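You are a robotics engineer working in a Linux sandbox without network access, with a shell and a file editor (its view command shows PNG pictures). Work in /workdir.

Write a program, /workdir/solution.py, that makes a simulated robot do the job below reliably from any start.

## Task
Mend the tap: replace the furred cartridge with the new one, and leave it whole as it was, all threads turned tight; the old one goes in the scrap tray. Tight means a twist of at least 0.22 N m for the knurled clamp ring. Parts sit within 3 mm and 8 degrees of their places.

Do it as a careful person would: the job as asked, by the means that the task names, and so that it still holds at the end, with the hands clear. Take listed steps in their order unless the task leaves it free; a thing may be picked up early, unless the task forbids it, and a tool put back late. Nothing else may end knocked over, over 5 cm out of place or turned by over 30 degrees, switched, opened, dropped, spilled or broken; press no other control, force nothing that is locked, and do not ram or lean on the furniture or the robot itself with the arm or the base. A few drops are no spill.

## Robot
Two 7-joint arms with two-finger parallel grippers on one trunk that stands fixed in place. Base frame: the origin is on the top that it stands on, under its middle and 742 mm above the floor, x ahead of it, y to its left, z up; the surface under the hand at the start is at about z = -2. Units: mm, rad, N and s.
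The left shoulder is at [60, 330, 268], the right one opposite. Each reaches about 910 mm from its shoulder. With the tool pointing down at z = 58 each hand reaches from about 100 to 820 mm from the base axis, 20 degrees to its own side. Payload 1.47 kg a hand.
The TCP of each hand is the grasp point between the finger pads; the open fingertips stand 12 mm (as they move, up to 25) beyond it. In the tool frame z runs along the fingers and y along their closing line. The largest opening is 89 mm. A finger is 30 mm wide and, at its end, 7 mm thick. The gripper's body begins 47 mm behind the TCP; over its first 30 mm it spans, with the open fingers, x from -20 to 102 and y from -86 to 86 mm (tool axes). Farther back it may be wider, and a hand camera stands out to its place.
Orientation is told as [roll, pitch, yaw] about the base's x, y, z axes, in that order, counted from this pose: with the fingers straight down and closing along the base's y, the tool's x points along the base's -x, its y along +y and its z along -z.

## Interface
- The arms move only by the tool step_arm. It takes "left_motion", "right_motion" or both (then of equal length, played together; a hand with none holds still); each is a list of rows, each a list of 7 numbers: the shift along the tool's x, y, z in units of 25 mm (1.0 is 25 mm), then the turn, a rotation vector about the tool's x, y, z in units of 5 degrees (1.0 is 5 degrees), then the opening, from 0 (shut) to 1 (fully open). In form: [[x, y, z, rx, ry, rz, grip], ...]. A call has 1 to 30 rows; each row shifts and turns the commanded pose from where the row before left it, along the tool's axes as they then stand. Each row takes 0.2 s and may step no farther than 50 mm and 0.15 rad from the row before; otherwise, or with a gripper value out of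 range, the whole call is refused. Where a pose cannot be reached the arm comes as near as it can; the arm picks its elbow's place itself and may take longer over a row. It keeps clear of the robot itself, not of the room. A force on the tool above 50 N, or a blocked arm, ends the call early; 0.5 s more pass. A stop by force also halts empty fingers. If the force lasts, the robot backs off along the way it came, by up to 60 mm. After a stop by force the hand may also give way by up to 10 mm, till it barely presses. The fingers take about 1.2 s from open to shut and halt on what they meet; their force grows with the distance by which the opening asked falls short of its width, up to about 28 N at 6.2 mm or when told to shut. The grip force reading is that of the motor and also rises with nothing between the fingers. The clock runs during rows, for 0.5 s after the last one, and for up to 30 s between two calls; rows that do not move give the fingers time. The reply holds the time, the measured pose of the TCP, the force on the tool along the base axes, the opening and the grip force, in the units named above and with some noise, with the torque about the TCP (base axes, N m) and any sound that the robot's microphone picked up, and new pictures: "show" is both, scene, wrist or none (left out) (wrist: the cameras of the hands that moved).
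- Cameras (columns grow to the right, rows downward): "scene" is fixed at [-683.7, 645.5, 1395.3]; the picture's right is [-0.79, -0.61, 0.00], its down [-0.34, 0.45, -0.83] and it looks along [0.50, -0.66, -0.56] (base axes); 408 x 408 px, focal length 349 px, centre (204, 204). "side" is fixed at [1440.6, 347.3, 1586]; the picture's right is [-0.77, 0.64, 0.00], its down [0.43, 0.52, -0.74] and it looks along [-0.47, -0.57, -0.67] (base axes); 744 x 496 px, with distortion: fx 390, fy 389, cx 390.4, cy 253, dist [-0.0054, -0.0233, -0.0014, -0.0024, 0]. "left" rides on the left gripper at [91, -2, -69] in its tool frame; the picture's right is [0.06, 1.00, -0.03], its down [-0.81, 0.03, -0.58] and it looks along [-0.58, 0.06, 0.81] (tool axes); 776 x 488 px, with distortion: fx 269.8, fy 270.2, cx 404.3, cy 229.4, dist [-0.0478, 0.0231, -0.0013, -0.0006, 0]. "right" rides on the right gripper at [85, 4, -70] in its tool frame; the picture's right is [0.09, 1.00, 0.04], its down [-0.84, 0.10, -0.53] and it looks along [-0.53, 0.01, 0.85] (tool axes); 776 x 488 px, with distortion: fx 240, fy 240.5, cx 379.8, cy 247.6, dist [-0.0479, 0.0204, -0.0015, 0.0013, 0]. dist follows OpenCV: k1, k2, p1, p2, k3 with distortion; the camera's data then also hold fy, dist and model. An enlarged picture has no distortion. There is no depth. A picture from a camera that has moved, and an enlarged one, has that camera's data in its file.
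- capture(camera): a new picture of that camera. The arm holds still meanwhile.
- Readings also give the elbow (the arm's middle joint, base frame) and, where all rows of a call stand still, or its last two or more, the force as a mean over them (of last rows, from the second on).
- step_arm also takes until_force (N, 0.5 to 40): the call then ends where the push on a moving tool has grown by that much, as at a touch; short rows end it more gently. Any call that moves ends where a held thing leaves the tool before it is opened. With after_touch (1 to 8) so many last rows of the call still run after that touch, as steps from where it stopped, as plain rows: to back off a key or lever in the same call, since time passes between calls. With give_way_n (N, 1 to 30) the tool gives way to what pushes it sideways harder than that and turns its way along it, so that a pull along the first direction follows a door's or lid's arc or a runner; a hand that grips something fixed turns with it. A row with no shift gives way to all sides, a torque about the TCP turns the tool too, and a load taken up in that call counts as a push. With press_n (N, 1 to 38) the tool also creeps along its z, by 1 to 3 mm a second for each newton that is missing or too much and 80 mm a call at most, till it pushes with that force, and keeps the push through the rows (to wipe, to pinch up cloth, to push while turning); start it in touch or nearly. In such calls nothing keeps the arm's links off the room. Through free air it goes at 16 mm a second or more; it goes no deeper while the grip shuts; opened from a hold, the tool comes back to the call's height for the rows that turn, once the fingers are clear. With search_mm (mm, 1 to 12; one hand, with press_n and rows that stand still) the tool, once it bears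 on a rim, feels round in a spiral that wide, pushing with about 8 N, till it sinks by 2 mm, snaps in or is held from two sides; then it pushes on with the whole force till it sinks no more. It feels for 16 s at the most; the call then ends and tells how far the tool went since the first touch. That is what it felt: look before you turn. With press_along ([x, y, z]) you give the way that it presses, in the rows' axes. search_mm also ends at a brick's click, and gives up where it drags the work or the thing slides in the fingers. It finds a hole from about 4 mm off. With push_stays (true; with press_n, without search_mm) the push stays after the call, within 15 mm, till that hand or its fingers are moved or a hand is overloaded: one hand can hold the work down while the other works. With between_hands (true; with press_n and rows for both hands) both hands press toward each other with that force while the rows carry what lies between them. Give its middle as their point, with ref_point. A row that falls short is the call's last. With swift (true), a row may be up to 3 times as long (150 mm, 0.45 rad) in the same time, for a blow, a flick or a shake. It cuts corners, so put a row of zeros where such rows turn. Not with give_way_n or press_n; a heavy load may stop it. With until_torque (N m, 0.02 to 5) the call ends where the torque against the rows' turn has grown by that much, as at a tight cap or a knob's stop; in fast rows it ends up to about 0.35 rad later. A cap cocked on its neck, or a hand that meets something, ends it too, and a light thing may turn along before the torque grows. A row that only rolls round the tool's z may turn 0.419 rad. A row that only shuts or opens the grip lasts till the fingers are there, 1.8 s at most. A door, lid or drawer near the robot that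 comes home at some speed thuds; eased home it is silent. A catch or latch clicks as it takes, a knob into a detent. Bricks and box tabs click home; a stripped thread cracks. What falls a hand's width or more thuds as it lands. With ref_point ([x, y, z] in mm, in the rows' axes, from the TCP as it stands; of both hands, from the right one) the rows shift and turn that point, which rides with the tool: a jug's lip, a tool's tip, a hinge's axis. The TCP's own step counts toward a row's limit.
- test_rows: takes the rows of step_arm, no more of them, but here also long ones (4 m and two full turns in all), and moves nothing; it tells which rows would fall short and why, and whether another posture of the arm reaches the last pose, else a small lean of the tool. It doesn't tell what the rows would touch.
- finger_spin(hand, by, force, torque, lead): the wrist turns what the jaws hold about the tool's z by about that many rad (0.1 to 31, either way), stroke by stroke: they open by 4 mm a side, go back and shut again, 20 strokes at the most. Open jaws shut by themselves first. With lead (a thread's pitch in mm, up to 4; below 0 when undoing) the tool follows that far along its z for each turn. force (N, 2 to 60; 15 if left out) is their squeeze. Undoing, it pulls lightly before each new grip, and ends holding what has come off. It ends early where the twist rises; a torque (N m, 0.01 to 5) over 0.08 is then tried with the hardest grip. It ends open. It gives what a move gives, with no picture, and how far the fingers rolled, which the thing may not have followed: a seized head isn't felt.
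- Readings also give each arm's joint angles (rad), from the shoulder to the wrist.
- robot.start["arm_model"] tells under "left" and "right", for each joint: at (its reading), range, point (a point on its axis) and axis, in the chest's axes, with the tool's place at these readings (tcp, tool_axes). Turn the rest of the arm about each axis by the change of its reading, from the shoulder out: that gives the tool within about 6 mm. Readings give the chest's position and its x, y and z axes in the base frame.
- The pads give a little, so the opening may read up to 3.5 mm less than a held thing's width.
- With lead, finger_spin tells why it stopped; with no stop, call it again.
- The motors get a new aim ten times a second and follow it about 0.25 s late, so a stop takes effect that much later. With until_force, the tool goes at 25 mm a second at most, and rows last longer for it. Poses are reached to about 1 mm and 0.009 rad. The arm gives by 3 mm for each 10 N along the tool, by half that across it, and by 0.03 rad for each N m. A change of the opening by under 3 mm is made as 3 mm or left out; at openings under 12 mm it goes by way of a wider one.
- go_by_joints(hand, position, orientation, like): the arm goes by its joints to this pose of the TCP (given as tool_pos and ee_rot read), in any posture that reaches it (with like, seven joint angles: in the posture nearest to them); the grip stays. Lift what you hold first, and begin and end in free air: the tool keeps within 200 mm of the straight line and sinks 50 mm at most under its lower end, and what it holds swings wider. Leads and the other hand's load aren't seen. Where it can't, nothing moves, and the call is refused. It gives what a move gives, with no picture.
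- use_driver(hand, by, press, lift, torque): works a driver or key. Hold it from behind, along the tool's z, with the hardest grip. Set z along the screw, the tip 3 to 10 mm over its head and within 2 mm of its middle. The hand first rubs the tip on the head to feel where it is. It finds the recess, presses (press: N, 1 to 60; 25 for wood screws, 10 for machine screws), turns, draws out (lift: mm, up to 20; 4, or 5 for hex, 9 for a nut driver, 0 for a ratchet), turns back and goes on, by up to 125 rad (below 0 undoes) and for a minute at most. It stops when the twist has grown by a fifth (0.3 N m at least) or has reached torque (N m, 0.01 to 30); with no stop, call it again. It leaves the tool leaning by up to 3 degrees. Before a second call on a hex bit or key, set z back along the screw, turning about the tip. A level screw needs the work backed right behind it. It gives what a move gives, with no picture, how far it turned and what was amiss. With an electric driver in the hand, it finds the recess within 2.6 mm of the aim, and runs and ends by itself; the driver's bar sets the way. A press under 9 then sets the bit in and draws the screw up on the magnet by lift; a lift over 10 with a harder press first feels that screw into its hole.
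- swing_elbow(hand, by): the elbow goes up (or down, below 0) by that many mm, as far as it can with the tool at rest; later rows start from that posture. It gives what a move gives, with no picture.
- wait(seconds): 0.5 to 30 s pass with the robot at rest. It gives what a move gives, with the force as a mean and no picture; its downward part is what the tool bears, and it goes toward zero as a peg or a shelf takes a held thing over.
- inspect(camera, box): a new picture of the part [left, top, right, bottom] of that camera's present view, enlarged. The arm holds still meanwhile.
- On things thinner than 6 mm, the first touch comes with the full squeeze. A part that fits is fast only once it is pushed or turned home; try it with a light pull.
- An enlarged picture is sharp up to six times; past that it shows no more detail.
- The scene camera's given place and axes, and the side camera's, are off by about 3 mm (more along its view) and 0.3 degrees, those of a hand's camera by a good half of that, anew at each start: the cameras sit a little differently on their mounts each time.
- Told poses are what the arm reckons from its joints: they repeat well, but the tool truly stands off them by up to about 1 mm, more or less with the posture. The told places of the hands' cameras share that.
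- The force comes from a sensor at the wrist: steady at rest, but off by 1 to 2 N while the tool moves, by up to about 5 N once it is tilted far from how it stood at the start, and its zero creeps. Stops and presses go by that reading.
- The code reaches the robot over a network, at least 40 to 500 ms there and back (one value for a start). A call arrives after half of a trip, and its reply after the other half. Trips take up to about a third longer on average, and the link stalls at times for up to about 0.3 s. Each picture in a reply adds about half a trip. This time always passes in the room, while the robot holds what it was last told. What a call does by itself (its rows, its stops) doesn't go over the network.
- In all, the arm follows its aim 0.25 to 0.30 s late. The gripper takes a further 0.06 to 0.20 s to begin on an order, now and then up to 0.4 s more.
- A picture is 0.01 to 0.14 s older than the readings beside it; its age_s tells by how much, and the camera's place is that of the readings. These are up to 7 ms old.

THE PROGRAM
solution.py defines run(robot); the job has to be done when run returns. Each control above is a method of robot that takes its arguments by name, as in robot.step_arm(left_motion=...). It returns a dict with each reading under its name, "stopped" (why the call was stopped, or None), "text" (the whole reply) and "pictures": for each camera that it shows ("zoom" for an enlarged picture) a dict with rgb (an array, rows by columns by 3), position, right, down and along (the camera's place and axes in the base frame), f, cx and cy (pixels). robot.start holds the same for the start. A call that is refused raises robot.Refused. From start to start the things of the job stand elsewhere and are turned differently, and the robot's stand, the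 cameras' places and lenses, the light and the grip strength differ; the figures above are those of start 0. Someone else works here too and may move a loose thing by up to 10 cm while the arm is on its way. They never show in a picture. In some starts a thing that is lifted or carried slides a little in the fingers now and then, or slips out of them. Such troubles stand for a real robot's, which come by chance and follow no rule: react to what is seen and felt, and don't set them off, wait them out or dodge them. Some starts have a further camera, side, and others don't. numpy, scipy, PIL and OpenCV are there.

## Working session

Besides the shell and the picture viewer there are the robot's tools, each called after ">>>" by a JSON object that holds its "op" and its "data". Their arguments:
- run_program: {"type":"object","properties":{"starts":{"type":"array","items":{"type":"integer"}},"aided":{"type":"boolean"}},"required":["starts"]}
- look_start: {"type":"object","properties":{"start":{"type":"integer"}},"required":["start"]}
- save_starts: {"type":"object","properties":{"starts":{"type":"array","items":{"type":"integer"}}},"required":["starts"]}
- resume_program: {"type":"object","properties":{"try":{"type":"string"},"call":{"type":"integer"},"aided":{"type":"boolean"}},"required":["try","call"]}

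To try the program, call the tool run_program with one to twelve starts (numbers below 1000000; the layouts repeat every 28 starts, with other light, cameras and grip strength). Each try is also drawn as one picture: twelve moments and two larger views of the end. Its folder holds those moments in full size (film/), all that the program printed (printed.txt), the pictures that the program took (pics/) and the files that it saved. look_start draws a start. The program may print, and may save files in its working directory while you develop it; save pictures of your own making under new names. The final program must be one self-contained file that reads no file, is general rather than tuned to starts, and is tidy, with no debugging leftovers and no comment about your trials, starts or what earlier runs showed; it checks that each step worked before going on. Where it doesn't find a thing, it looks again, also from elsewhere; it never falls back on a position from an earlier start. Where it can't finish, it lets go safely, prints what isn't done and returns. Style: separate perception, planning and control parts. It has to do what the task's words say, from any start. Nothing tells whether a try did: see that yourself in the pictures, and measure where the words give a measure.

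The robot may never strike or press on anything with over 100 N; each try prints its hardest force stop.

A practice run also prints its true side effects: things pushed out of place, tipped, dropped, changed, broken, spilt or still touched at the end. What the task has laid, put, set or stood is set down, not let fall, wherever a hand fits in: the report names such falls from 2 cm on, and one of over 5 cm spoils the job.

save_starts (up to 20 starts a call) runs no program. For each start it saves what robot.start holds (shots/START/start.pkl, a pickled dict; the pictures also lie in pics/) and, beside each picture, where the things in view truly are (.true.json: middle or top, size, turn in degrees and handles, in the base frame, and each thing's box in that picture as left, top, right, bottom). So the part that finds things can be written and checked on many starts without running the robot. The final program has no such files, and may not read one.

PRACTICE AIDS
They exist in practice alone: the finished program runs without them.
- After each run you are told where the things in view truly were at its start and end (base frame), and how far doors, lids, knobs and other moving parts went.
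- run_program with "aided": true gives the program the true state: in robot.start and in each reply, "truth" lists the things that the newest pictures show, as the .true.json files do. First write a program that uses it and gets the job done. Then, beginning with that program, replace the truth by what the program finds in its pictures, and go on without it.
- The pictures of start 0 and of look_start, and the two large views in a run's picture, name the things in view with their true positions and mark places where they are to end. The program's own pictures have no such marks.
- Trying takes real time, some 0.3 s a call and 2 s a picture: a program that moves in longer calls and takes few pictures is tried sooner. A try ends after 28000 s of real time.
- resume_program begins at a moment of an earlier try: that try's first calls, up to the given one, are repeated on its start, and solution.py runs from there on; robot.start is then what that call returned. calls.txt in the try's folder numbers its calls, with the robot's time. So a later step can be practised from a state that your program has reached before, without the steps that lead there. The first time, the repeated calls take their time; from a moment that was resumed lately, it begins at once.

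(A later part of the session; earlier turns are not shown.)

```bash
cd /workdir; ls; ls src dev; wc -l src/*; cat mk.sh; cat dev/t18.py
```

```text
dev
lg.sh
lst.py
m.png
mk.sh
mont.py
pics
pics.py
pr.sh
runs
shots
solution.py
src
src_v1
src_v2
start0
v
dev:
D.pkl
base.py
bundle.py
corr.pkl
corr_b.pkl
data.py
dropdata.py
drops.py
e1.py
e10.py
e11.py
e2.py
e3.py
e4.py
e5.py
e6.py
e7.py
e8.py
e9.py
exp.py
hooks.py
lay.py
log.py
scores.py
shapes0.py
stat1.py
stat2.py
sub.py
t1.py
t10.py
t11.py
t12.py
t13.py
t14.py
t15.py
t16.py
t17.py
t18.py
t1b.py
t2.py
t3.py
t4.py
t5.py
t6.py
t7.py
t8.py
t9.py
vis.py

src:
p0_model.py
p0b_shapes.py
p1_vision.py
p2_plan.py
p3_control.py
p4_job.py
   98 src/p0_model.py
  184 src/p0b_shapes.py
  342 src/p1_vision.py
  334 src/p2_plan.py
  261 src/p3_control.py
  576 src/p4_job.py
 1795 total
#!/bin/bash
# mk.sh [extra dev files]  -> solution.py ; "mk.sh final" -> clean
cd /workdir
if [ "$1" = final ]; then cat src/p0_model.py src/p0b_shapes.py src/p[1-4]*.py > solution.py
else cat src/p0_model.py src/p0b_shapes.py src/p[1-4]*.py dev/log.py "$@" dev/hooks.py > solution.py; fi
python3 -c "import solution" && wc -l solution.py
exec(open('/workdir/dev/vis.py').read())
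import time,os
parts=[OLD,RING,DOME,LEVER];seen=set()
for r in sorted(glob.glob('/workdir/runs/0[23][0-35-9]*'))[::-1]:
    r=os.path.basename(r)
    if r[9:] in seen or not os.path.exists(f'/workdir/runs/{r}/cal.pkl'): continue
    seen.add(r[9:]);m=load(r)
    if int(r[9:])%2!=int(sys.argv[1]): continue
    views=[mkview(a) for a in m[:6]];T={}
    for a in m[:6]: T.update(a['truth'])
    top=table_top(views,0.0);s,z=runscale(m);P=truepose(dict(truth=T),'tap',s)
    t=time.time();f=find_tap(views,top,parts);pp=patches(views, top, PLATE_TOP, greyness, PLATE_SIZE, 2)
    y=patches(views, top, 0.8 * TRAY_RIM, redness, TRAY_SIZE,2);b=patches(views, top, 40, blueness, (30, 30),2)
    ty=[(patches([mkview(a)], top, z+0.8 * TRAY_RIM, redness, TRAY_SIZE)[0]) for a in m if a['tag'].strip() in('scrap','in_tray')]
    print(r,'plate %.2f/%.2f'%(pp[0].score,pp[1].score),f and 'tap %.2f e%d'%(f.score,apart(f.pose.p,P.p)),'tray %.2f/%.2f e%d'%(y[0].score,y[1].score,apart(y[0].pose.p,T['scrap tray top']['top'])),'new %.2f/%.2f e%d'%(b[0].score,b[1].score,apart(b[0].pose.p,T['new cartridge']['centre'])),*['%.2f:%d'%(q.score,apart(q.pose.p,T['scrap tray top']['top'])) for q in ty],flush=True)
```

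```bash
cd /workdir; cat src/p0_model.py src/p0b_shapes.py
```

```text
"""Mends the mixer tap: lever, dome and ring off, cartridges changed, and all put back.

The file has five parts: the shapes of the things, perception, planning, control and the job.
Lengths are in mm, angles in rad, forces in N and torques in N m.
"""
import contextlib
import itertools
import math
from dataclasses import dataclass, field, replace
from functools import cached_property, lru_cache, partial

import cv2
import numpy as np
from scipy import ndimage, optimize
from scipy.spatial.transform import Rotation

# ======================================================================================
# Geometry and the shapes of the things
# ======================================================================================

UP = np.array([0.0, 0.0, 1.0])
TOOL_DOWN = np.diag([-1.0, 1.0, -1.0])
SHOULDER = {"left": np.array([60.0, 330.0]), "right": np.array([60.0, -330.0])}
SHOULDER_HEIGHT = 268.0
OTHER = {"left": "right", "right": "left"}


def wrap(angle):
    return (angle + math.pi) % (2 * math.pi) - math.pi


def unit(v):
    return v / np.maximum(np.linalg.norm(v, axis=-1, keepdims=True), 1e-9)


def heading(angle):
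    return np.array([math.cos(angle), math.sin(angle), 0.0])


def at_height(p, z):
    return np.array([p[0], p[1], z], float)


def apart(p, q):
    """Level distance between two points."""
    return math.hypot(p[0] - q[0], p[1] - q[1])


def turn(vector):
    return Rotation.from_rotvec(vector).as_matrix()


def tool_axes(yaw, pitch=0.0, roll=0.0):
    return Rotation.from_euler("xyz", [roll, pitch, yaw]).as_matrix() @ TOOL_DOWN


def fingertip(width):
    """How far the fingertips stand beyond the TCP; they swing on 55 mm links."""
    return math.sqrt(55.0 ** 2 - (width / 2 - 9.0) ** 2) - 30.0


@dataclass
class Pose:
    p: np.ndarray
    R: np.ndarray

    @staticmethod
    def upright(p, yaw=0.0):
        return Pose(np.array(p, float), turn(yaw * UP))

    def __matmul__(self, other):
        return Pose(self.p + self.R @ other.p, self.R @ other.R)

    def inverse(self):
        return Pose(-self.R.T @ self.p, self.R.T)

    def lifted(self, height):
        return Pose(self.p + height * UP, self.R)

    def backed(self, distance):
        """A tool's pose drawn back along its fingers."""
        return Pose(self.p - distance * self.R[:, 2], self.R)

    def raised(self, distance):
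        """A tool's pose drawn upward as far as that can be without moving along its closing line."""
        return Pose(self.p + distance * unit(UP - self.R[2, 1] * self.R[:, 1]), self.R)

    def apply(self, points):
        return np.asarray(points, float) @ self.R.T + self.p

    @property
    def yaw(self):
        return math.atan2(self.R[1, 0] - self.R[0, 1], self.R[0, 0] + self.R[1, 1])

    @property
    def tilt(self):
        return math.acos(np.clip(self.R[2, 2], -1, 1))



@dataclass
class Solid:
    """Points along a solid's edges, and a test for points inside it.

    A row of edges holds the point, the edge's direction, the normals of the two faces that meet
    there, and 1 if they meet at a crease.
    """
    edges: np.ndarray
    contains: object

    def lifted(self, height):
        return Solid(self.edges + height * np.eye(13)[2], lambda points: self.contains(points - height * UP))

    def rough(self):
        """The same solid as a mere bulk, whose edges are not looked for."""
        return Solid(self.edges * (np.arange(13) < 6), self.contains)


def lathe(*profile):
    """A solid of revolution about z, from its (radius, height) corners in anticlockwise order."""
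    corners = np.array(profile, float)
    sides = np.roll(corners, -1, 0) - corners
    normals = unit(sides[:, ::-1] * (1, -1))
    step = 2 * math.pi / 48
    angles = np.arange(48) * step

    def around(r, z, offset=0.0):
        return np.c_[r * np.cos(angles + offset), r * np.sin(angles + offset), np.full(48, z)]

    rows = []
    for corner, side, normal, before in zip(corners, sides, normals, np.roll(normals, 1, 0)):
        if corner[0] > 0:
            rows.append(np.c_[around(*corner), around(1, 0, math.pi / 2), around(*normal), around(*before),
                              np.full(48, normal @ before < 0.8)])
        count = min(8, int(abs(side[1]) / 2.5))
        for t in (np.arange(count) + 0.5) / max(count, 1):
            if corner[0] + side[0] > 0:
                rows.append(np.c_[around(*(corner + t * side)), around(*unit(side)), around(*normal, step / 2),
                                  around(*normal, -step / 2), np.zeros(48)])
    low = corners[:, 1].min() - 1
    section = np.zeros((int(4 * (corners[:, 1].max() - low)) + 5, int(4 * corners[:, 0].max()) + 5), np.uint8)
    cv2.fillPoly(section, [np.rint(4 * (corners - (0, low))).astype(np.int32)], 1)
    section = cv2.erode(section, np.ones((5, 5), np.uint8)) > 0

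    def contains(points):
        r = np.minimum(4 * np.hypot(points[..., 0], points[..., 1]) + 0.5, section.shape[1] - 1)
        z = np.clip(4 * (points[..., 2] - low) + 0.5, 0, section.shape[0] - 1)
        return section[z.astype(int), r.astype(int)]

    return Solid(np.concatenate(rows), contains)


def block(x, y, z, slope=0.0):
    """A box between the given limits, rising along x by its slope."""
    low, high = np.array([x, y, z], float).T
    rows = []
    for a, b, c in ((0, 1, 2), (1, 2, 0), (2, 0, 1)):
        count = min(20, round((high[a] - low[a]) / 1.7))
        for side_b, side_c, i in itertools.product((-1, 1), (-1, 1), range(count)):
            axes = np.eye(3)[[a, b, c]] * [[1], [side_b], [side_c]]
            where = ((2 * i + 1) / count - 1) * 0.9 * axes[0] + axes[1] + axes[2]
            point = (high + low + where * (high - low)) / 2
            rows.append([*(point + slope * point[0] * UP), *(axes[0] + slope * axes[0, 0] * UP), *axes[1:].flat, 1])

    def contains(points):
        level = points - slope * points[..., :1] * UP
        return np.all((level > low + 0.3) & (level < high - 0.3), axis=-1)

    return Solid(np.array(rows), contains)


class Shape:
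    """Solids that form one thing, at a given scale."""

    RAY_STEPS = np.geomspace(1.0, 300.0, 35)[:, None, None]

    def __init__(self, solids, scale=1.0):
        self.solids, self.scale = solids, scale
        self.edges = np.concatenate([solid.edges for solid in solids])
        self.points = self.edges[:, :3] * scale

    def contains(self, points):
        return np.any([solid.contains(points / self.scale) for solid in self.solids], axis=0)

    def pieces(self, pose):
        """The points of each solid, in the room."""
        return [pose.apply(solid.edges[:, :3] * self.scale) for solid in self.solids]

    def hides(self, pose, points, eye):
        """Which points the thing, in that pose, hides from the eye."""
        back = pose.inverse()
        points, eye = back.apply(points), back.apply(eye)
        return self.contains(points + self.RAY_STEPS * unit(eye - points)).any(axis=0)

    def contour(self, pose, eye, every=1):
        """Points and directions, in the thing's axes, of the creases and outlines that the eye sees."""
        sight = pose.inverse().apply(eye) - self.points
        a, b = (np.einsum("ij,ij->i", sight, self.edges[:, i:i + 3]) > 0 for i in (6, 9))
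        shown = np.flatnonzero((a != b) | (a & (self.edges[:, 12] > 0)))[::every]
        shown = shown[~self.hides(pose, pose.apply(self.points[shown]), eye)]
        return self.points[shown], self.edges[shown, 3:6]


@dataclass(eq=False)
class Part:
    """A part of the tap at its nominal size. Its origin is the middle of its foot."""
    name: str
    seat: float     # its foot over the table when it is fitted
    entry: float    # if it stops higher than this over its seat, it bears on a rim
    top: float      # its top over its foot
    width: float    # where the jaws take it
    grip: float     # the fingertips over its foot
    keyed: bool     # whether its turn about its axis matters
    tint: tuple     # the range of its colour, as log(green / blue)
    seen: float     # the share of its contour that has to lie on edges of a picture
    pinches: list   # where else the jaws can take it: middle, closing direction and width
    solids: list    # its round body comes first


def all_round(width, *heights):
    return [(z * UP, heading(i * math.pi / 8), width) for z in heights for i in range(8)]


def by_faces(width, radius):
    return [(radius * heading(i * math.pi / 4) + width / 2 * UP, UP, width) for i in range(8)]


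OLD = Part("furred cartridge", seat=131.3, entry=27.0, top=67.0, width=22.8, grip=36.5, keyed=True,
           tint=(-0.12, 0.6), seen=0.4,
           pinches=all_round(22.8, 42.5, 50) + all_round(33.0, 8, 24) + [(33.3 * UP, UP, 66.6)],
           solids=[lathe((0, 0), (16.7, 0), (16.7, 33.2), (11.6, 33.2), (11.6, 45.5), (10.7, 46.9), (0, 46.9)),
                   lathe((15, 2.3), (16.8, 2.3), (16.8, 5.4), (15, 5.4)),
                   block((-4.7, 4.7), (-4.7, 4.7), (46.9, 65.4)),
                   block((-2.7, 2.7), (-19.6, -15.3), (24.3, 33.4))])
NEW = replace(OLD, name="new cartridge", tint=(-3.0, -0.12), seen=0.45)
RING = Part("clamp ring", seat=155.0, entry=16.0, top=15.0, width=46.5, grip=1.5, keyed=False,
            tint=(0.33, 3.0), seen=0.4,
            pinches=all_round(46.5, -2, 3, 7.5, 12, 17) + by_faces(14.5, 16),
            solids=[lathe((23.8, 0), (23.8, 11.4), (22.5, 14), (12, 14), (12, 11), (20, 11), (20, 0))])
DOME = Part("dome", seat=152.0, entry=9.0, top=29.0, width=53.7, grip=3.0, keyed=False,
            tint=(-0.3, 0.33), seen=0.53,
            pinches=all_round(53.7, 4, 12, 20) + by_faces(28.0, 8),
            solids=[lathe((27.2, 0), (27.2, 20), (24.5, 20), (24.5, 0)),
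                    lathe((27.2, 20), (26.3, 22), (23.6, 25.8), (16.5, 28.5), (12.7, 28.5), (12.7, 20))])
HANDLE = [(np.array([x, 0, 15.6 + 0.14 * x]), unit(np.array(closing)), width)
          for x in (50, 80) for closing, width in (((-0.14, 0, 1), 6.0), ((0, 1, 0), 16.0))]
LEVER = Part("lever", seat=183.9, entry=8.0, top=23.9, width=42.1, grip=3.0, keyed=True,
             tint=DOME.tint, seen=0.55,
             pinches=all_round(42.1, 4, 12) + HANDLE,
             solids=[lathe((0, 0), (21, 0), (21, 19.8), (18.1, 23.9), (0, 23.9)),
                     block((15, 97.2), (-8, 8), (12.6, 18.6), slope=0.14),
                     block((-4.8, 4.8), (0.9, 6.7), (23.9, 24)),
                     block((-4.8, 4.8), (-6.7, -0.9), (23.9, 24)),
                     block((-5.2, 5.2), (-5.2, 5.2), (-0.1, 0))])

PLATE_MIDDLE, PLATE_SIZE, PLATE_TOP = 67.3, (249.3, 163.0), 58.1
NECK_TOP = 164.1
TAP_BODY = [lathe((26.4, PLATE_TOP), (26.4, 150.6), (17, 150.6), (17, PLATE_TOP)),
            lathe((20.1, 150.6), (20.1, 162.4), (19.5, NECK_TOP), (17.9, NECK_TOP), (17, 150.6)),
            block((-57.4, 191.9), (-81.5, 81.5), (PLATE_TOP - 0.1, PLATE_TOP)),
            block((-57.4, 191.9), (-81.5, 81.5), (20, PLATE_TOP - 1)).rough(),
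            block((20, 175), (-11, 11), (75, 108), slope=0.22).rough()]
TRAY_SIZE, TRAY_RIM, TRAY_FLOOR = (154.0, 124.0), 35.0, 4.0
STAND_SEAT, STAND_TOP = 11.3, 19.0
TRAY = Shape([block((-80, 80), (-65, 65), (-TRAY_FLOOR, TRAY_RIM - TRAY_FLOOR))])
STAND = Shape([lathe((0, 0), (58, 0), (58, STAND_TOP), (0, STAND_TOP))])
ARM_FOOT = Shape([lathe((0, 0), (72, 0), (72, 260), (0, 260)), block((-85, 85), (-85, 85), (0, 6))])
TRUNK = Shape([lathe((0, 0), (60, 0), (60, 50), (45, 260), (0, 260))])


def tap_shape(parts, scale, unsure=None):
    """The tap with these parts on it; the unsure one only hides what is behind it."""
    return Shape(TAP_BODY + [(solid.rough() if part is unsure else solid).lifted(part.seat)
                             for part in parts for solid in part.solids], scale)


@lru_cache
def finger_shape(width):
    """The fingers and their links in the tool's axes."""
    tip = fingertip(width)
    return Shape([block((-16, 16), sorted((side * (width / 2 - 0.5), side * (width / 2 + thick))), (-60, tip - back))
                  for side in (1, -1) for thick, back in ((9, -1), (16, 18), (42, 45))])
```

```bash
cd /workdir; cat src/p1_vision.py
```

```text
# ======================================================================================
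# Perception
# ======================================================================================

CELL = 3.0
PLAN = np.stack(np.meshgrid(np.arange(-100, 850, CELL), np.arange(-950, 950, CELL), 0.0, indexing="ij"), -1)[:, :, 0]


def cells(points):
    index = np.rint((points[..., :2] - PLAN[0, 0, :2]) / CELL).astype(int)
    return index[..., 0].clip(0, PLAN.shape[0] - 1), index[..., 1].clip(0, PLAN.shape[1] - 1)


def footprint(points):
    """The cells of the plan that lie between the points."""
    hull = cv2.convexHull(np.rint((points[:, 1::-1] - PLAN[0, 0, 1::-1]) / CELL).astype(np.int32))
    return cv2.fillConvexPoly(np.zeros(PLAN.shape[:2], np.uint8), hull, 1) > 0


def sample(image, pixels):
    """An image's values at a table of pixel places; zero beyond its border."""
    pixels = pixels.astype(np.float32)
    return cv2.remap(image, pixels[..., 0], pixels[..., 1], cv2.INTER_LINEAR)


def blur(image, sigma):
    return cv2.GaussianBlur(image, (0, 0), sigma)


def gradients(lab):
    return [cv2.Sobel(blur(lab, 0.8), -1, dx, 1 - dx, scale=1 / 8) for dx in (1, 0)]


def edge_strength(gx, gy, nx, ny):
    """How much the colour changes along a normal, and not across it."""
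    along, across = (np.sqrt(np.einsum("...c,...c", g, g)) for g in (gx * nx + gy * ny, gy * nx - gx * ny))
    return along, np.maximum(along - 1.5 * across, 0)


class View:
    """An undistorted picture with its camera's pose and the things that stand in its way."""

    def __init__(self, picture, camera, tool, cover):
        self.rgb, self.f = np.ascontiguousarray(picture["rgb"]), picture["f"]
        self.centre = np.array([picture["cx"], picture["cy"]]) - 0.5
        self.camera, self.tool, self.cover = camera, tool, cover
        self.maps = {}

    @cached_property
    def lab(self):
        return cv2.cvtColor(self.rgb.astype(np.float32) / 255, cv2.COLOR_RGB2Lab)

    @cached_property
    def gradients(self):
        return gradients(self.lab)

    def project(self, points):
        local = (points - self.camera.p) @ self.camera.R
        return self.centre + self.f * local[..., :2] / np.maximum(local[..., 2:], 1.0)

    def ray(self, pixel):
        return unit(self.camera.R @ (*(pixel - self.centre), self.f))

    def at_level(self, pixel, z):
        ray = self.ray(pixel)
        return self.camera.p + ray * (z - self.camera.p[2]) / min(ray[2], -1e-3)

    def pixels_per_mm(self, point):
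        return self.f / max((point - self.camera.p) @ self.camera.R[:, 2], 50.0)

    def shows(self, points):
        pixels = self.project(points)
        shown = np.all((pixels > 3) & (pixels < np.array(self.rgb.shape[1::-1]) - 4), axis=-1)
        for shape, pose in self.cover:
            shown[shown] = ~shape.hides(pose, points[shown], self.camera.p)
        return shown

    def contour(self, shape, pose, every=1, entire=False):
        """The visible contour of a thing, or its entire one: points in the room, their pixels and normals."""
        points, tangents = shape.contour(pose, self.camera.p, every)
        shown = slice(None) if entire else self.shows(pose.apply(points))
        points, ahead = pose.apply(points[shown]), pose.apply((points + tangents)[shown])
        pixels = self.project(points)
        return points, pixels, unit(self.project(ahead) - pixels)[:, ::-1] * (1, -1)

    def edges_near(self, pixels, normals, spread):
        """For each contour pixel, how far off along its normal an edge lies, and how surely."""
        reach = math.ceil(2.5 * spread) + 1
        steps = np.arange(-reach, reach + 1)
        places = pixels[:, None] + steps[:, None] * normals[:, None]
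        change, clean = edge_strength(*(sample(g, places) for g in self.gradients), *normals.T[..., None, None])
        left, middle, right = change[:, :-2], change[:, 1:-1], change[:, 2:]
        peak = (middle > left) & (middle >= right)
        offset = steps[1:-1] + peak * (right - left) / np.maximum(4 * middle - 2 * left - 2 * right, 1e-6)
        strength = clean[:, 1:-1] ** 2
        weight = peak * strength / (strength + 1.0) * np.exp(-0.5 * (offset / spread) ** 2)
        return (weight ** 2 * offset).sum(axis=1) / ((weight ** 2).sum(axis=1) + 1e-9), weight.max(axis=1)

    def support(self, shape, pose, mm=1.5):
        """The share of a thing's contour that lies about that near to edges."""
        _, pixels, normals = self.contour(shape, pose, every=2, entire=True)
        return self.edges_near(pixels, normals, max(1.0, mm * self.pixels_per_mm(pose.p)))[1].mean()

    def tint(self, points):
        colours = sample(self.rgb, self.project(points)[None])[0] + 8.0
        return np.median(np.log(colours[:, 1] / colours[:, 2]))

    def edge_maps(self, shrink):
        """For eight directions, how much more edge each place has than its surroundings."""
        if shrink not in self.maps:
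            gx, gy = gradients(cv2.resize(self.lab, None, fx=1 / shrink, fy=1 / shrink, interpolation=cv2.INTER_AREA))
            maps = []
            for angle in np.arange(8) * math.pi / 8:
                strength = edge_strength(gx, gy, math.cos(angle), math.sin(angle))[1]
                near = blur(cv2.dilate(strength / (strength + 1.5), np.ones((3, 3))), 0.8)
                maps.append(np.pad(near - 0.7 * blur(near, 8), 1))
            self.maps[shrink] = np.array(maps)
        return self.maps[shrink]


@dataclass
class Sighting:
    score: float
    pose: Pose
    scale: float = 1.0


def ranked(sightings):
    return sorted(sightings, key=lambda sighting: -sighting.score)


def best_of(sightings):
    return max(sightings, key=lambda sighting: sighting.score, default=Sighting(0.0, Pose.upright(0 * UP)))


def fit(shape, guess, views, doubt, axes=np.eye(3), spread=2.0, size_doubt=0.0):
    """Moves a thing's contour onto the edges in the views.

    doubt tells how far the guess may be off along and about the axes. The score is the share of
    the contour that lies on edges.
    """
    pose, change, score, scale = guess, np.zeros(7), 0.0, shape.scale
    prior = np.diag(1 / np.maximum([*doubt, size_doubt], 1e-6) ** 2)
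    for mm in (*np.geomspace(spread, 0.35, 10), 0.35):
        matrix, pull, support = prior.copy(), -prior @ change, []
        for view in views:
            points, pixels, normals = view.contour(shape, pose)
            if len(points) < 15:
                continue
            tolerance = max(1.0, mm * view.pixels_per_mm(points.mean(axis=0)))
            offset, weight = view.edges_near(pixels, normals, tolerance)
            moves = [*axes.T, *(np.cross(axis, points - pose.p) for axis in axes.T), points - pose.p]
            slopes = np.array([((view.project(points + m / 1e3) - pixels) * normals).sum(axis=1) for m in moves]) * 1e3
            matrix += slopes * weight @ slopes.T / tolerance ** 2
            pull += slopes * weight @ offset / tolerance ** 2
            support.extend(weight)
        change += np.linalg.solve(matrix, pull)
        pose = Pose(guess.p + axes @ change[:3], turn(axes @ change[3:6]) @ guess.R)
        shape = Shape(shape.solids, scale * (1 + change[6]))
        score = sum(support) / max(len(support), 80)
    return Sighting(score, pose, shape.scale)


def scan(shape, guess, views, radius):
    """Slides a thing's contour over the pictures and gives the level shift that suits it best."""
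    span = np.linspace(-radius, radius, 41)
    shifts, total = np.stack(np.meshgrid(span, span, 0.0), -1)[:, :, 0], np.zeros((41, 41))
    for view in views:
        points, pixels, normals = view.contour(shape, guess, every=2, entire=radius > 20)
        if len(points) < 25:
            return Sighting(0.0, guess)
        middle = np.median(points, axis=0)
        density = view.pixels_per_mm(middle)
        shrink, stride = max(1, round(density / 1.2)), 1 + (radius > 20)
        maps = view.edge_maps(shrink)
        reach = math.ceil(1.2 * radius * density / shrink / stride)
        steps = stride * np.arange(-reach, reach + 1)
        columns, rows = np.rint((pixels.T + 0.5) / shrink + 0.5).astype(int)[..., None] + steps
        directions = np.rint(np.arctan2(normals[:, 1], normals[:, 0]) * 8 / math.pi).astype(int) % 8
        scores = maps[directions[:, None, None], rows.clip(0, maps.shape[1] - 1)[:, :, None],
                      columns.clip(0, maps.shape[2] - 1)[:, None]].sum(axis=0) / (len(points) + 20)
        total += sample(scores, reach + (view.project(middle + shifts) - view.project(middle)) / shrink / stride)
    return Sighting(total.max(), Pose(guess.p + shifts.reshape(-1, 3)[total.argmax()], guess.R), shape.scale)


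def search(shape, guesses, view, radius, doubt, axes=np.eye(3), count=4):
    """Looks for a thing around the guesses and fits the likeliest finds."""
    rough = ranked(scan(shape, guess, [view], radius) for guess in guesses)
    return best_of(fit(shape, s.pose, [view], doubt, axes) for s in rough[:count])


def ways_up(part):
    """Orientations all round in which a part may come to rest; a tall one doesn't stand on its head."""
    counts = (1, 8, 14, 20, 14) if part.top > part.width else (1, 8, 14, 20, 14, 8, 1)
    return [turn(step * math.pi / 6 * heading(2 * math.pi * i / count))
            for step, count in enumerate(counts) for i in range(count)]


def search_any_way_up(part, scale, spot, views, radius, count):
    """Looks for a part that rests near a spot: first for its round body, then for its turn about that."""
    body, whole = Shape(part.solids[:1] if part.keyed else part.solids, scale), Shape(part.solids, scale)
    middle = body.points.mean(axis=0)

    def fitted(shape, guess):
        """A find counts for less if much of it is hidden, if it floats or sinks, or if its colour is wrong."""
        found = fit(shape, guess, views, (5, 5, 1, 0.2, 0.2, 0.2))
        shown = np.mean([view.shows(view.contour(shape, found.pose, 3, True)[0]).mean() for view in views])
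        gap = abs(found.pose.apply(body.points)[:, 2].min() - spot[2])
        tint = np.mean([view.tint(found.pose.apply(0.8 * body.points[::5] + 0.2 * middle)) for view in views])
        trust = min(shown / 0.8, 1) * np.interp(gap, (3, 12), (1, 0.75)) * (part.tint[0] < tint < part.tint[1])
        return Sighting(found.score * trust, found.pose)

    guesses = [Pose(spot - at_height(R @ middle, (body.points @ R[2]).min()), R) for R in ways_up(part)]
    rough = [scan(body, guess, views, radius) for guess in guesses]
    found = ranked(fitted(body, s.pose) for s in [rough[0], rough[-1], *ranked(rough[1:-1])[:count]])
    if not part.keyed or found[0].score < 0.25:
        return found[0]
    turns = [max((s.pose @ Pose.upright(0 * UP, i * math.pi / 45) for i in range(90)),
                 key=lambda pose: sum(view.support(whole, pose) for view in views)) for s in found[:1 + count // 2]]
    fits = [fitted(whole, pose) for pose in turns]
    return best_of(Sighting(min(s.score, 0.1 + np.mean([view.support(body, s.pose, 0.35) for view in views])), s.pose)
                   for s in fits)


def from_above(view, z):
    """The picture as a plan of the level z, in log colours, and where it shows that level."""
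    image, eye = sample(view.rgb.astype(np.float32) + 8, view.project(PLAN + z * UP)), view.camera.p
    shown = image[..., 0] > 7.9
    for rays in (points - eye for shape, pose in view.cover for points in shape.pieces(pose)):
        shown &= ~footprint(eye + rays * (z - eye[2]) / np.minimum(rays[:, 2:], -10))
    return np.log(np.maximum(image, 8)), ndimage.minimum_filter(shown, 7)


def table_top(views, z):
    """The cells of the plan where two views show the same grain at the table's level."""
    grains = []
    for view in views:
        image, shown = from_above(view, z)
        tint = image[..., 2] - image[..., 0]
        grain = blur(tint, 1.2) - blur(tint, 4)
        grains.append(shown * grain / np.sqrt(blur(grain ** 2, 3) + 1e-6))
    alike = np.max([blur(a * b, 7) / np.sqrt(blur(a * a, 7) * blur(b * b, 7) + 0.02)
                    for a, b in itertools.combinations(grains, 2)], axis=0)
    labels, _ = ndimage.label(alike > 0.65)
    return labels == np.bincount(labels.flat, minlength=2)[1:].argmax() + 1


def greyness(image):
    return np.clip(image[..., 2] - image[..., 0], 0.05, 0.35)


def redness(image):
    return np.clip(image[..., 0] - image[..., 1], 0.15, 0.55)


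def blueness(image):
    return (np.clip(image[..., 2] - image[..., 0], 0.8, 1.3) - 0.8) * (image[..., 2] > -0.5)


def oddness(image):
    """How much a place differs from the table by its colour or by sharp edges."""
    grey = image.mean(axis=-1)
    return np.clip(np.linalg.norm(image - grey[..., None], axis=-1) + 1.5 * abs(grey - blur(grey, 1.5)), 0.1, 0.32)


def patches(views, top, z, tint, size, count=1):
    """Rectangles at the level z over the table top that stand out from it by a tint, the plainest first."""
    zone = footprint(PLAN[top])
    level, weight = np.zeros((2, *top.shape), np.float32)
    for view in views:
        image, shown = from_above(view, z)
        if np.any(shown & top):
            level += shown * tint(image - np.median(image[shown & top], axis=0))
            weight += shown
    span = np.arange(-(max(size) // CELL), max(size) // CELL + 1) * CELL
    yaws = np.arange(0, math.pi, 0.06) if size[0] != size[1] else [0.0]
    scores = []
    for yaw in yaws:
        x, y, _ = np.tensordot(turn(-yaw * UP)[:, :2], np.meshgrid(span, span, indexing="ij"), 1)
        beyond = np.maximum(abs(x) - size[0] / 2, abs(y) - size[1] / 2)
        means, shares = [], []
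        for kernel in (beyond < 0, (beyond > 0) & (beyond < 25)):
            total, share = (cv2.filter2D(a, -1, kernel / kernel.sum()) for a in (level, weight))
            means.append(total / np.maximum(share, 1e-3))
            shares.append(share)
        scores.append((means[0] - means[1]) * (np.minimum(*shares) > 0.5) * zone)
    score, turned, found = np.max(scores, axis=0), np.argmax(scores, axis=0), []
    for _ in range(count):
        cell = np.unravel_index(score.argmax(), score.shape)
        found.append(Sighting(score[cell], Pose.upright(PLAN[cell] + z * UP, yaws[turned[cell]])))
        score[np.linalg.norm(PLAN - PLAN[cell], axis=-1) < 30 + min(size) / 2] = 0
    return found


def find_tap(views, top, parts):
    """The tap's pose and size, from its grey plate and then its whole contour."""
    for patch in patches(views, top, PLATE_TOP, greyness, PLATE_SIZE, 3):
        near, rough = sorted(views, key=lambda view: apart(view.camera.p, patch.pose.p))[:3], []
        for yaw, scale in itertools.product((patch.pose.yaw, patch.pose.yaw + math.pi), np.arange(0.87, 1.2, 0.035)):
            guess = Pose.upright(at_height(patch.pose.p - PLATE_MIDDLE * scale * heading(yaw), 0), yaw)
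            rough.append(scan(tap_shape(parts, scale), guess, near, 20))
        found = best_of(fit(tap_shape(parts, s.scale), s.pose, near, (15, 15, 8, 0, 0, 0.1), spread=8, size_doubt=0.05)
                        for s in ranked(rough)[:3])
        if found.score > 0.35:
            return found
    return None


def find_tray(views, top, table):
    found, = patches(views, top, table + 0.8 * TRAY_RIM, redness, TRAY_SIZE)
    return Pose(at_height(found.pose.p, table + TRAY_FLOOR), found.pose.R) if found.score > 0.12 else None


def find_new_cartridge(views, top, table):
    found, = patches(views, top, table + 40, blueness, (30, 30))
    return found.pose.p if found.score > 0.08 else None


def calibrate(shape, views, poses, top, touched):
    """Finds how the camera truly sits on the hand, with the tap's pose and size.

    poses tells where each view saw the tap; the point on its axis at the height top was felt at
    the height touched. Gives the camera's correction and a sighting of the tap.
    """
    points = [pose.inverse().apply(view.contour(shape, pose, 5)[0]) for view, pose in zip(views, poses)]
    seen = [(view.camera.inverse() @ pose).apply(p) for view, pose, p in zip(views, poses, points)]

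    def unpack(x):
        return Pose(x[:3], turn(x[3:6] / 1e3)), poses[0] @ Pose(x[6:9], turn(x[9:12] / 1e3)), 1 + x[12] / 1e3

    def misses(x):
        correction, tap, growth = unpack(x)
        rows = [x[:3] / 3, x[3:6] / 4, tap.R[:2, 2] / 0.003, [(tap.apply(growth * top * UP)[2] - touched) / 0.1]]
        for view, p, target in zip(views, points, seen):
            local = ((view.camera @ correction).inverse() @ tap).apply(growth * p)
            rows.append(((local[:, :2] / local[:, 2:] - target[:, :2] / target[:, 2:]) / 0.003).ravel())
        return np.concatenate(rows)

    correction, tap, growth = unpack(optimize.least_squares(misses, np.zeros(13), loss="soft_l1").x)
    return correction, Sighting(1.0, tap, shape.scale * growth)
```

```bash
cd /workdir; cat src/p2_plan.py
```

```text
# ======================================================================================
# Planning
# ======================================================================================

JAW_ROOM = 22.0         # how much wider than a part the jaws open round it
PITCHES = (0.0, 0.3, -0.3)
MEETING = (370.0, 0.0)  # where the hands pass a part on
CAMERA = (88, 0, -70)   # roughly where a hand's camera sits, in the tool's axes
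WRIST_BACK = 247.0      # from the TCP to the wrist, along the tool
WRIST_ASIDE = 76.0      # and on from there to the forearm, across it
ROUND_WRIST = np.array([50 * (heading(i) * (i > 0) - UP) for i in range(7)])
FORBIDDEN = 20.0        # the strain of a pose in which the wrist would meet something


def outward(hand, p):
    """The yaw in the middle of the wrist's range: the camera faces away from the shoulder."""
    d = p[:2] - SHOULDER[hand]
    return math.atan2(d[1], d[0]) + math.pi


def ceiling(hand, p):
    """How high over p the hand can point down."""
    return SHOULDER_HEIGHT - WRIST_BACK + math.sqrt(max(640 ** 2 - (apart(p, SHOULDER[hand]) - WRIST_ASIDE) ** 2, 0))


def lean_and_yaw(R):
    """Splits a tool's orientation into its lean from straight down and its yaw."""
    axis = np.cross(-UP, R[:, 2]) + (1e-7, 0, 0)
    lean = unit(axis) * math.atan2(np.linalg.norm(axis), -R[2, 2])
    return lean, Pose(UP, turn(-lean) @ R @ TOOL_DOWN).yaw


@lru_cache
def hand_points(width):
    """Points on the underside of the fingers, the gripper and the camera, in the tool's axes."""
    tip = fingertip(width)
    fingers = [(x, side * (width / 2 + out), tip - back) for x in (-15, 0, 15) for side in (1, -1)
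               for out, back in ((0, 0), (8, 0), (16, 18), (30, 40), (42, 50))]
    body = [(x, y, -47) for x in (-20, 10, 40, 70, 102) for y in (-45, -15, 15, 45)]
    return np.array(fingers + body + [(x, y, -77) for x in (-44, 118) for y in (-25, 0, 25)], float)


def wrist_points(hand, tool):
    """Points on the underside of the wrist, in the room."""
    wrist = tool.backed(WRIST_BACK).p
    joint = wrist + WRIST_ASIDE * turn(lean_and_yaw(tool.R)[0]) @ heading(outward(hand, tool.p))
    return np.concatenate([centre + ROUND_WRIST for centre in (joint, wrist, tool.backed(170).p)])


def from_below(part, tool):
    """Whether a grasp leaves the part's top free for the other hand."""
    return tool.R[2, 2] > 0.95 and (part is not LEVER or abs(tool.R[0, 1]) > 0.9)


def grown(image, mm):
    size = 2 * round(mm / CELL) + 1
    return cv2.dilate(image.astype(np.float32), cv2.getStructuringElement(cv2.MORPH_ELLIPSE, (size, size)))


def excess(value, easy, limit):
    """0 up to the easy value, 1 at the limit, and growing fast beyond it."""
    return np.maximum((value - easy) / (limit - easy), 0) ** 2


def cheapest(options):
    return min(options, key=lambda option: option[0])


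def within(pose, size, points):
    return np.all(abs(pose.inverse().apply(points)[..., :2]) < np.array(size) / 2, axis=-1)


@dataclass
class Scene:
    """What is known of the work."""
    top: np.ndarray     # the cells of the plan that are table
    tap: Pose
    scale: float
    tray: Pose
    stand: np.ndarray
    fitted: list        # the parts on the tap, from the bottom up
    loose: dict         # the poses of the parts that lie about
    astray: set = field(default_factory=set)        # loose parts that fell and have not been seen since
    refused: list = field(default_factory=list)     # (hand, pose) that an arm could not get to

    @property
    def table(self):
        return self.tap.p[2]

    @property
    def summit(self):
        """The height of the open tap's highest point: its spindle's end, or its neck."""
        return self.table + self.scale * (NEW.seat + NEW.top if self.fitted else NECK_TOP)

    def shape(self, part):
        return Shape(part.solids, self.scale)

    def bodies(self, without):
        """The shapes and poses of the tap, the robot's feet and the loose parts but one."""
        return [(tap_shape(self.fitted, self.scale), self.tap), (TRUNK, Pose.upright(self.table * UP)),
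                *((ARM_FOOT, Pose.upright(at_height(p, self.table))) for p in SHOULDER.values()),
                *((self.shape(part), pose) for part, pose in self.loose.items() if part is not without)]

    def holders(self):
        return [(TRAY, self.tray), (STAND, Pose.upright(at_height(self.stand, self.table)))]

    def seat(self, part):
        return Pose.upright(self.tap.apply(part.seat * self.scale * UP), self.tap.yaw)

    def floor(self, p):
        """The height on which a loose thing rests at p."""
        if within(self.tap @ Pose.upright((PLATE_MIDDLE * self.scale, 0, 0)), np.multiply(PLATE_SIZE, self.scale), p):
            return self.table + PLATE_TOP * self.scale
        return self.table + TRAY_FLOOR * within(self.tray, TRAY_SIZE, p)

    def grasp(self, part, yaw=0.0, pitch=0.0):
        """The tool's pose, in the part's axes, that takes it from its top."""
        R = tool_axes(yaw, pitch)
        tips = (part.grip * self.scale + 15 * abs(math.sin(pitch))) * UP
        return Pose(tips - fingertip(part.width * self.scale) * R[:, 2], R)


@dataclass
class Grasp:
    strain: float
    hand: str
    tool: Pose      # in the part's axes
    width: float
    room: float = JAW_ROOM


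class Planner:
    """Chooses hands, grasps, places and ways from the heights of all that stands around."""

    UNKNOWN_HEIGHT = 275.0

    def __init__(self, scene, without=None):
        self.scene = scene
        things = np.full(scene.top.shape, scene.table, np.float32)
        for shape, pose in scene.holders() + scene.bodies(without):
            for points in shape.pieces(pose):
                under = footprint(points)
                things[under] = np.maximum(things[under], points[:, 2].max())
            if shape is TRAY:
                things[within(pose, np.subtract(TRAY_SIZE, 24), PLAN)] = pose.p[2]
        taken = things > scene.table + 1
        unknown = ~ndimage.binary_fill_holes(scene.top | (grown(taken, 60) > 0))
        heights = np.where(grown(unknown, 20) > 0, scene.table + self.UNKNOWN_HEIGHT, things)
        self.heights = [grown(heights, margin) for margin in (4, 15, 30)]
        self.space = CELL * ndimage.distance_transform_edt(~taken & scene.top)
        self.border = CELL * ndimage.distance_transform_edt(~unknown)

    def strain(self, hand, tool, width, room=JAW_ROOM):
        """How awkward a pose is for a hand that is open round that width: 0 is easy, 1 at a limit."""
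        back = tool.backed(WRIST_BACK).p - at_height(SHOULDER[hand], SHOULDER_HEIGHT)
        along = back @ tool.R[:, 2]
        stretch = math.hypot(along, math.sqrt(max(back @ back - along ** 2, 0)) - WRIST_ASIDE)
        lean, yaw = lean_and_yaw(tool.R)
        twist = abs(wrap(yaw - outward(hand, tool.p)))
        strain = excess(stretch, 150, 112) + excess(stretch, 580, 630) + excess(twist, 2.3, 2.9) + 0.02 * twist
        wrist = wrist_points(hand, tool)
        points = np.concatenate([tool.apply(hand_points(round(min(width + room, 89)))), wrist[wrist[:, 2] < 220]])
        for centre, radius in ((SHOULDER[hand], 60), (SHOULDER[OTHER[hand]], 120), (0, 35)):
            gap = np.linalg.norm(points[:, :2] - centre, axis=1).min() - radius
            strain += excess(gap - 40 * excess(np.linalg.norm(lean), 0.3, 1.0), 35, 0)
        if apart(tool.p, self.scene.tap.p) > 25:
            index = cells(points)
            strain += sum(weight * np.clip((heights[index] + 2 - points[:, 2]).max() / 4, 0, None) ** 0.2
                          for weight, heights in zip((2.5, 0.3, 0.07), self.heights))
        strain += FORBIDDEN * np.any(wrist[:, 2] < self.heights[1][cells(wrist)] - 20)
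        strain += 2 * sum(other == hand and apart(pose.p, tool.p) < 40 and np.trace(pose.R.T @ tool.R) > 2.9
                          for other, pose in self.scene.refused)
        return strain + np.linalg.norm(lean) / 2

    def sweep(self, hand):
        """The strain and the two ends of the hand's easiest wide turn over the tap."""
        p = (self.scene.seat(RING) @ self.scene.grasp(RING)).p
        yaws = outward(hand, p) + np.arange(-12, 13) * 0.2
        strains = [self.strain(hand, Pose(p, tool_axes(yaw)), RING.width) for yaw in yaws]
        return min((max(strains[i:j + 1]) + 0.08 * (14 - j + i), yaws[i], yaws[j])
                   for i, j in itertools.combinations(range(len(yaws)), 2) if 5 <= j - i <= 14)

    def grasps(self, part, pose, hands, places=(), pitches=PITCHES):
        """Ways to take an upright part, the easiest first; with places, to bring it to one of them too.

        The new cartridge is best taken with its lug toward the camera.
        """
        width = part.width * self.scene.scale
        found = []
        for hand, pitch in itertools.product(hands, pitches):
            yaws = outward(hand, pose.p) - pose.yaw + np.arange(16) * math.pi / 8
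            for yaw in (0, math.pi) if part is LEVER else yaws:
                tool = self.scene.grasp(part, yaw, pitch)
                strain = self.strain(hand, pose @ tool, width) + 0.12 * (1 + tool.R[1, 0]) * (part is NEW)
                strain += min((self.strain(hand, place @ tool, width) for place in places if strain < 3), default=0)
                found.append(Grasp(strain, hand, tool, width))
        return sorted(found, key=lambda grasp: grasp.strain)

    def any_grasp(self, part, pose):
        """The easiest way to take a part that lies any way up, so that it can be stood on its foot."""
        scale, points, found = self.scene.scale, self.scene.shape(part).points[::3], []
        for (middle, closing, width), side, i in itertools.product(part.pinches, (1, -1), range(32)):
            along = turn(closing * i * math.pi / 16) @ unit(np.cross(closing, (0, 1e-3, 1)))
            R = np.transpose([np.cross(side * closing, along), side * closing, along])
            tool, width = Pose(middle * scale, R).backed(fingertip(width * scale) - 6), width * scale
            inside = tool.inverse().apply(points)
            if (pose @ tool).R[2, 2] > -0.45 or inside[:, 2].min() < -42 or any(
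                    finger_shape(round(width + room)).contains(inside).any() for room in (3, 14)):
                continue
            after = 2 / width + (0.5 if from_below(part, tool) else self.standing(part, tool.inverse())[0])
            found += [Grasp(self.strain(hand, pose @ tool, width, room) + after + 6 / room, hand, tool, width, room)
                      for hand in SHOULDER for room in (JAW_ROOM, 9)]
        return min(found, key=lambda grasp: grasp.strain)

    def standing(self, part, hold):
        """How a held part is best set down: the strain, and its pose over the floor.

        Where the hand can't lean far enough, the part is set on its edge and tips onto its foot.
        Where that won't do either, it is laid down as it hangs.
        """
        lean, options = lean_and_yaw(hold.R.T)[0], []
        points = np.concatenate([self.scene.shape(part).points, hold.inverse().apply(hand_points(round(part.width)))])
        for share in np.linspace(0, 1, 16):
            pose = Pose(0 * UP, turn(-share * lean))
            rise, left = -(points @ pose.R[2]).min(), (1 - share) * np.linalg.norm(lean)
            risk = excess(pose.tilt, 0, math.atan2(part.width, part.top)) + excess(rise, 0, 20)
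            options.append((min(risk, 1.5) + excess(left, 0.5, 1.3) + 0.01 * left, pose.lifted(rise)))
        return cheapest(options)

    def meeting(self, part, hold, hand):
        """The pose in which one hand holds a part out to the other, and that other hand's grasp."""
        width, options = part.width * self.scene.scale, []
        facing = turn((math.copysign(math.pi / 2, SHOULDER[hand][1]), 0, 0))
        closing = math.atan2(hold.R[1, 1], hold.R[1, 0])
        for i, yaw in itertools.product(range(16), (closing, closing + math.pi)):
            pose = Pose(at_height(MEETING, self.scene.table + 390), facing) @ Pose.upright(0 * UP, i * math.pi / 8)
            give, take = pose @ hold.inverse(), self.scene.grasp(part, yaw)
            strain = self.strain(hand, give, width) + self.strain(OTHER[hand], pose @ take, width)
            options.append((strain, give, Grasp(strain, OTHER[hand], take, width)))
        return cheapest(options)[1:]

    def fitter(self):
        """The hand that is to work on the tap."""
        scene = self.scene

        def cost(hand):
            errands = (self.grasps(NEW, scene.loose[NEW], [hand])[0], self.grasps(OLD, scene.tray, [hand])[0])
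            return (self.sweep(hand)[0] + self.grasps(LEVER, scene.seat(LEVER), [hand], pitches=[0])[0].strain
                    + 0.1 * excess(apart(scene.tap.p, SHOULDER[hand]), 400, 570)
                    + sum(0.2 * min(grasp.strain, 1.5) for grasp in errands))

        return min(SHOULDER, key=cost)

    def tray_places(self):
        return [self.scene.tray @ Pose.upright((x, y, 0), yaw) for yaw in np.arange(12) * math.pi / 6
                for x, y in ((0, 0), (25, 12), (25, -12), (-25, 12), (-25, -12))]

    def tray_place(self, hold, hand):
        """The strain and the pose of the easiest place in the tray for the held cartridge."""
        return cheapest((self.strain(hand, place @ hold.inverse(), OLD.width) + apart(place.p, self.scene.tray.p) / 200,
                         place) for place in self.tray_places())

    def parking_place(self, part, hold, hand, start, next_hand):
        """Where a held part can stand on the table with room all round, in easy reach of both hands."""
        spots = PLAN[::7, ::7].reshape(-1, 3) + self.scene.table * UP
        costs = np.linalg.norm(spots - start, axis=1) / 1000
        costs += excess(self.space[cells(spots)], 115, 50) + excess(self.border[cells(spots)], 190, 80)
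        for shoulder in (SHOULDER[hand], SHOULDER[next_hand]):
            costs += excess(abs(np.linalg.norm(spots[:, :2] - shoulder, axis=1) - 415), 160, 230)
        outline, width = self.scene.shape(part).points[::10], part.width * self.scene.scale
        stance, options = self.standing(part, hold)[1], []
        for i, yaw in itertools.product(np.argsort(costs)[:90:2], np.arange(16) * math.pi / 8):
            foot = Pose.upright(spots[i], yaw)
            place = foot @ stance
            again = [self.strain(next_hand, foot @ self.scene.grasp(part, side), width) for side in (0, math.pi)]
            cost = costs[i] + self.strain(hand, (place @ hold.inverse()).lifted(8), width) + max(again) / 2
            options.append((cost + excess(self.space[cells(place.apply(outline))].min(), 70, 15), place))
        return cheapest(options)[1]

    def lookout(self, hand, p, beside=None):
        """A pose high over p, or as near as is easy, from which the camera sees it; or one beside such a pose."""
        scene, yaw = self.scene, outward(hand, p)
        radius = np.clip(apart(p, SHOULDER[hand]), 210, 600)
        spot = at_height(SHOULDER[hand], max(scene.table + 310, p[2] + 190)) - radius * heading(yaw)
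        tools = [beside @ Pose.upright(120 * heading(0.3 * i)) if beside else Pose(spot, tool_axes(yaw + 0.4 * i))
                 for i in range(-6, 7)]
        tap, around = tap_shape(scene.fitted, scene.scale), [p + 20 * heading(i) for i in range(6)]
        return min(tools, key=lambda tool: (self.strain(hand, tool, 60)
                                            + tap.hides(scene.tap, around, tool.apply(CAMERA)).mean()))

    def route(self, hand, start, goal, load):
        """Poses round the shoulder to over the goal that keep the hand and its load (tool axes) over all things.

        The tool leans only at the two ends.
        """
        ends = []
        for pose in (start, goal):
            lean, yaw = lean_and_yaw(pose.R)
            side = outward(hand, pose.p)
            ends.append(np.array([pose.p[2], side, apart(pose.p, SHOULDER[hand]), wrap(yaw - side), *lean]))
        level = (min if len(load) else max)(start.p[2], goal.p[2])
        leave, arrive = ([level, *end[1:4], 0, 0, 0] for end in ends)
        count = 2 + int(max(apart(start.p, goal.p) / 35, abs(ends[1][3] - ends[0][3]) / 0.25))
        states = np.concatenate([np.linspace(ends[0], leave, int(np.linalg.norm(ends[0][4:]) / 0.15), endpoint=False),
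                                 np.linspace(leave, arrive, count),
                                 np.linspace(arrive, ends[1], int(np.linalg.norm(ends[1][4:]) / 0.15) + 1)[1:]])
        margin, width = (20, 50) if len(load) else (60, 89)

        def safe_height(pose, margin):
            own = np.concatenate([pose.apply(hand_points(width)), wrist_points(hand, pose)])
            points = np.concatenate([own - 20 * math.sin(pose.tilt) * UP, pose.apply(load)])
            ground = np.maximum(self.heights[1][cells(points)], self.scene.table + margin)
            return (np.minimum(ground + margin, self.scene.table + self.UNKNOWN_HEIGHT + 15) - points[:, 2]).max()

        poses = [Pose(at_height(SHOULDER[hand], 0) - radius * heading(side), turn(lean) @ tool_axes(side + twist))
                 for _, side, radius, twist, *lean in states]
        heights = np.maximum(np.minimum(states[:, 0], [ceiling(hand, pose.p) for pose in poses]),
                             ndimage.maximum_filter1d([safe_height(pose, margin) for pose in poses], 3))
        over_goal = poses[-1].lifted(max(goal.p[2], safe_height(poses[-1], 30)))
        return [pose.lifted(z) for pose, z in zip(poses, heights)] + [over_goal]

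    def resting_spots(self, p):
        """Spots round p on the table and on the tap's plate."""
        steps = np.arange(-200, 201, 80)
        return [at_height(q, z) for q in (p + (x, y, 0) for x in steps for y in steps)
                if apart(p, q) < 270 and self.border[cells(q + 40 * unit(p - q))] > 0
                for z in {self.scene.floor(q + 50 * heading(i)) for i in range(6)}]

    def search_points(self, p):
        """Places that cover the table in reach, beginning and ending at p."""
        grid = [q for q in PLAN[95:290:70, 35::70].reshape(-1, 3) if self.border[cells(q)] > 0]
        return [p] + sorted((q for q in grid if apart(p, q) > 60), key=lambda q: apart(p, q)) + [p]
```

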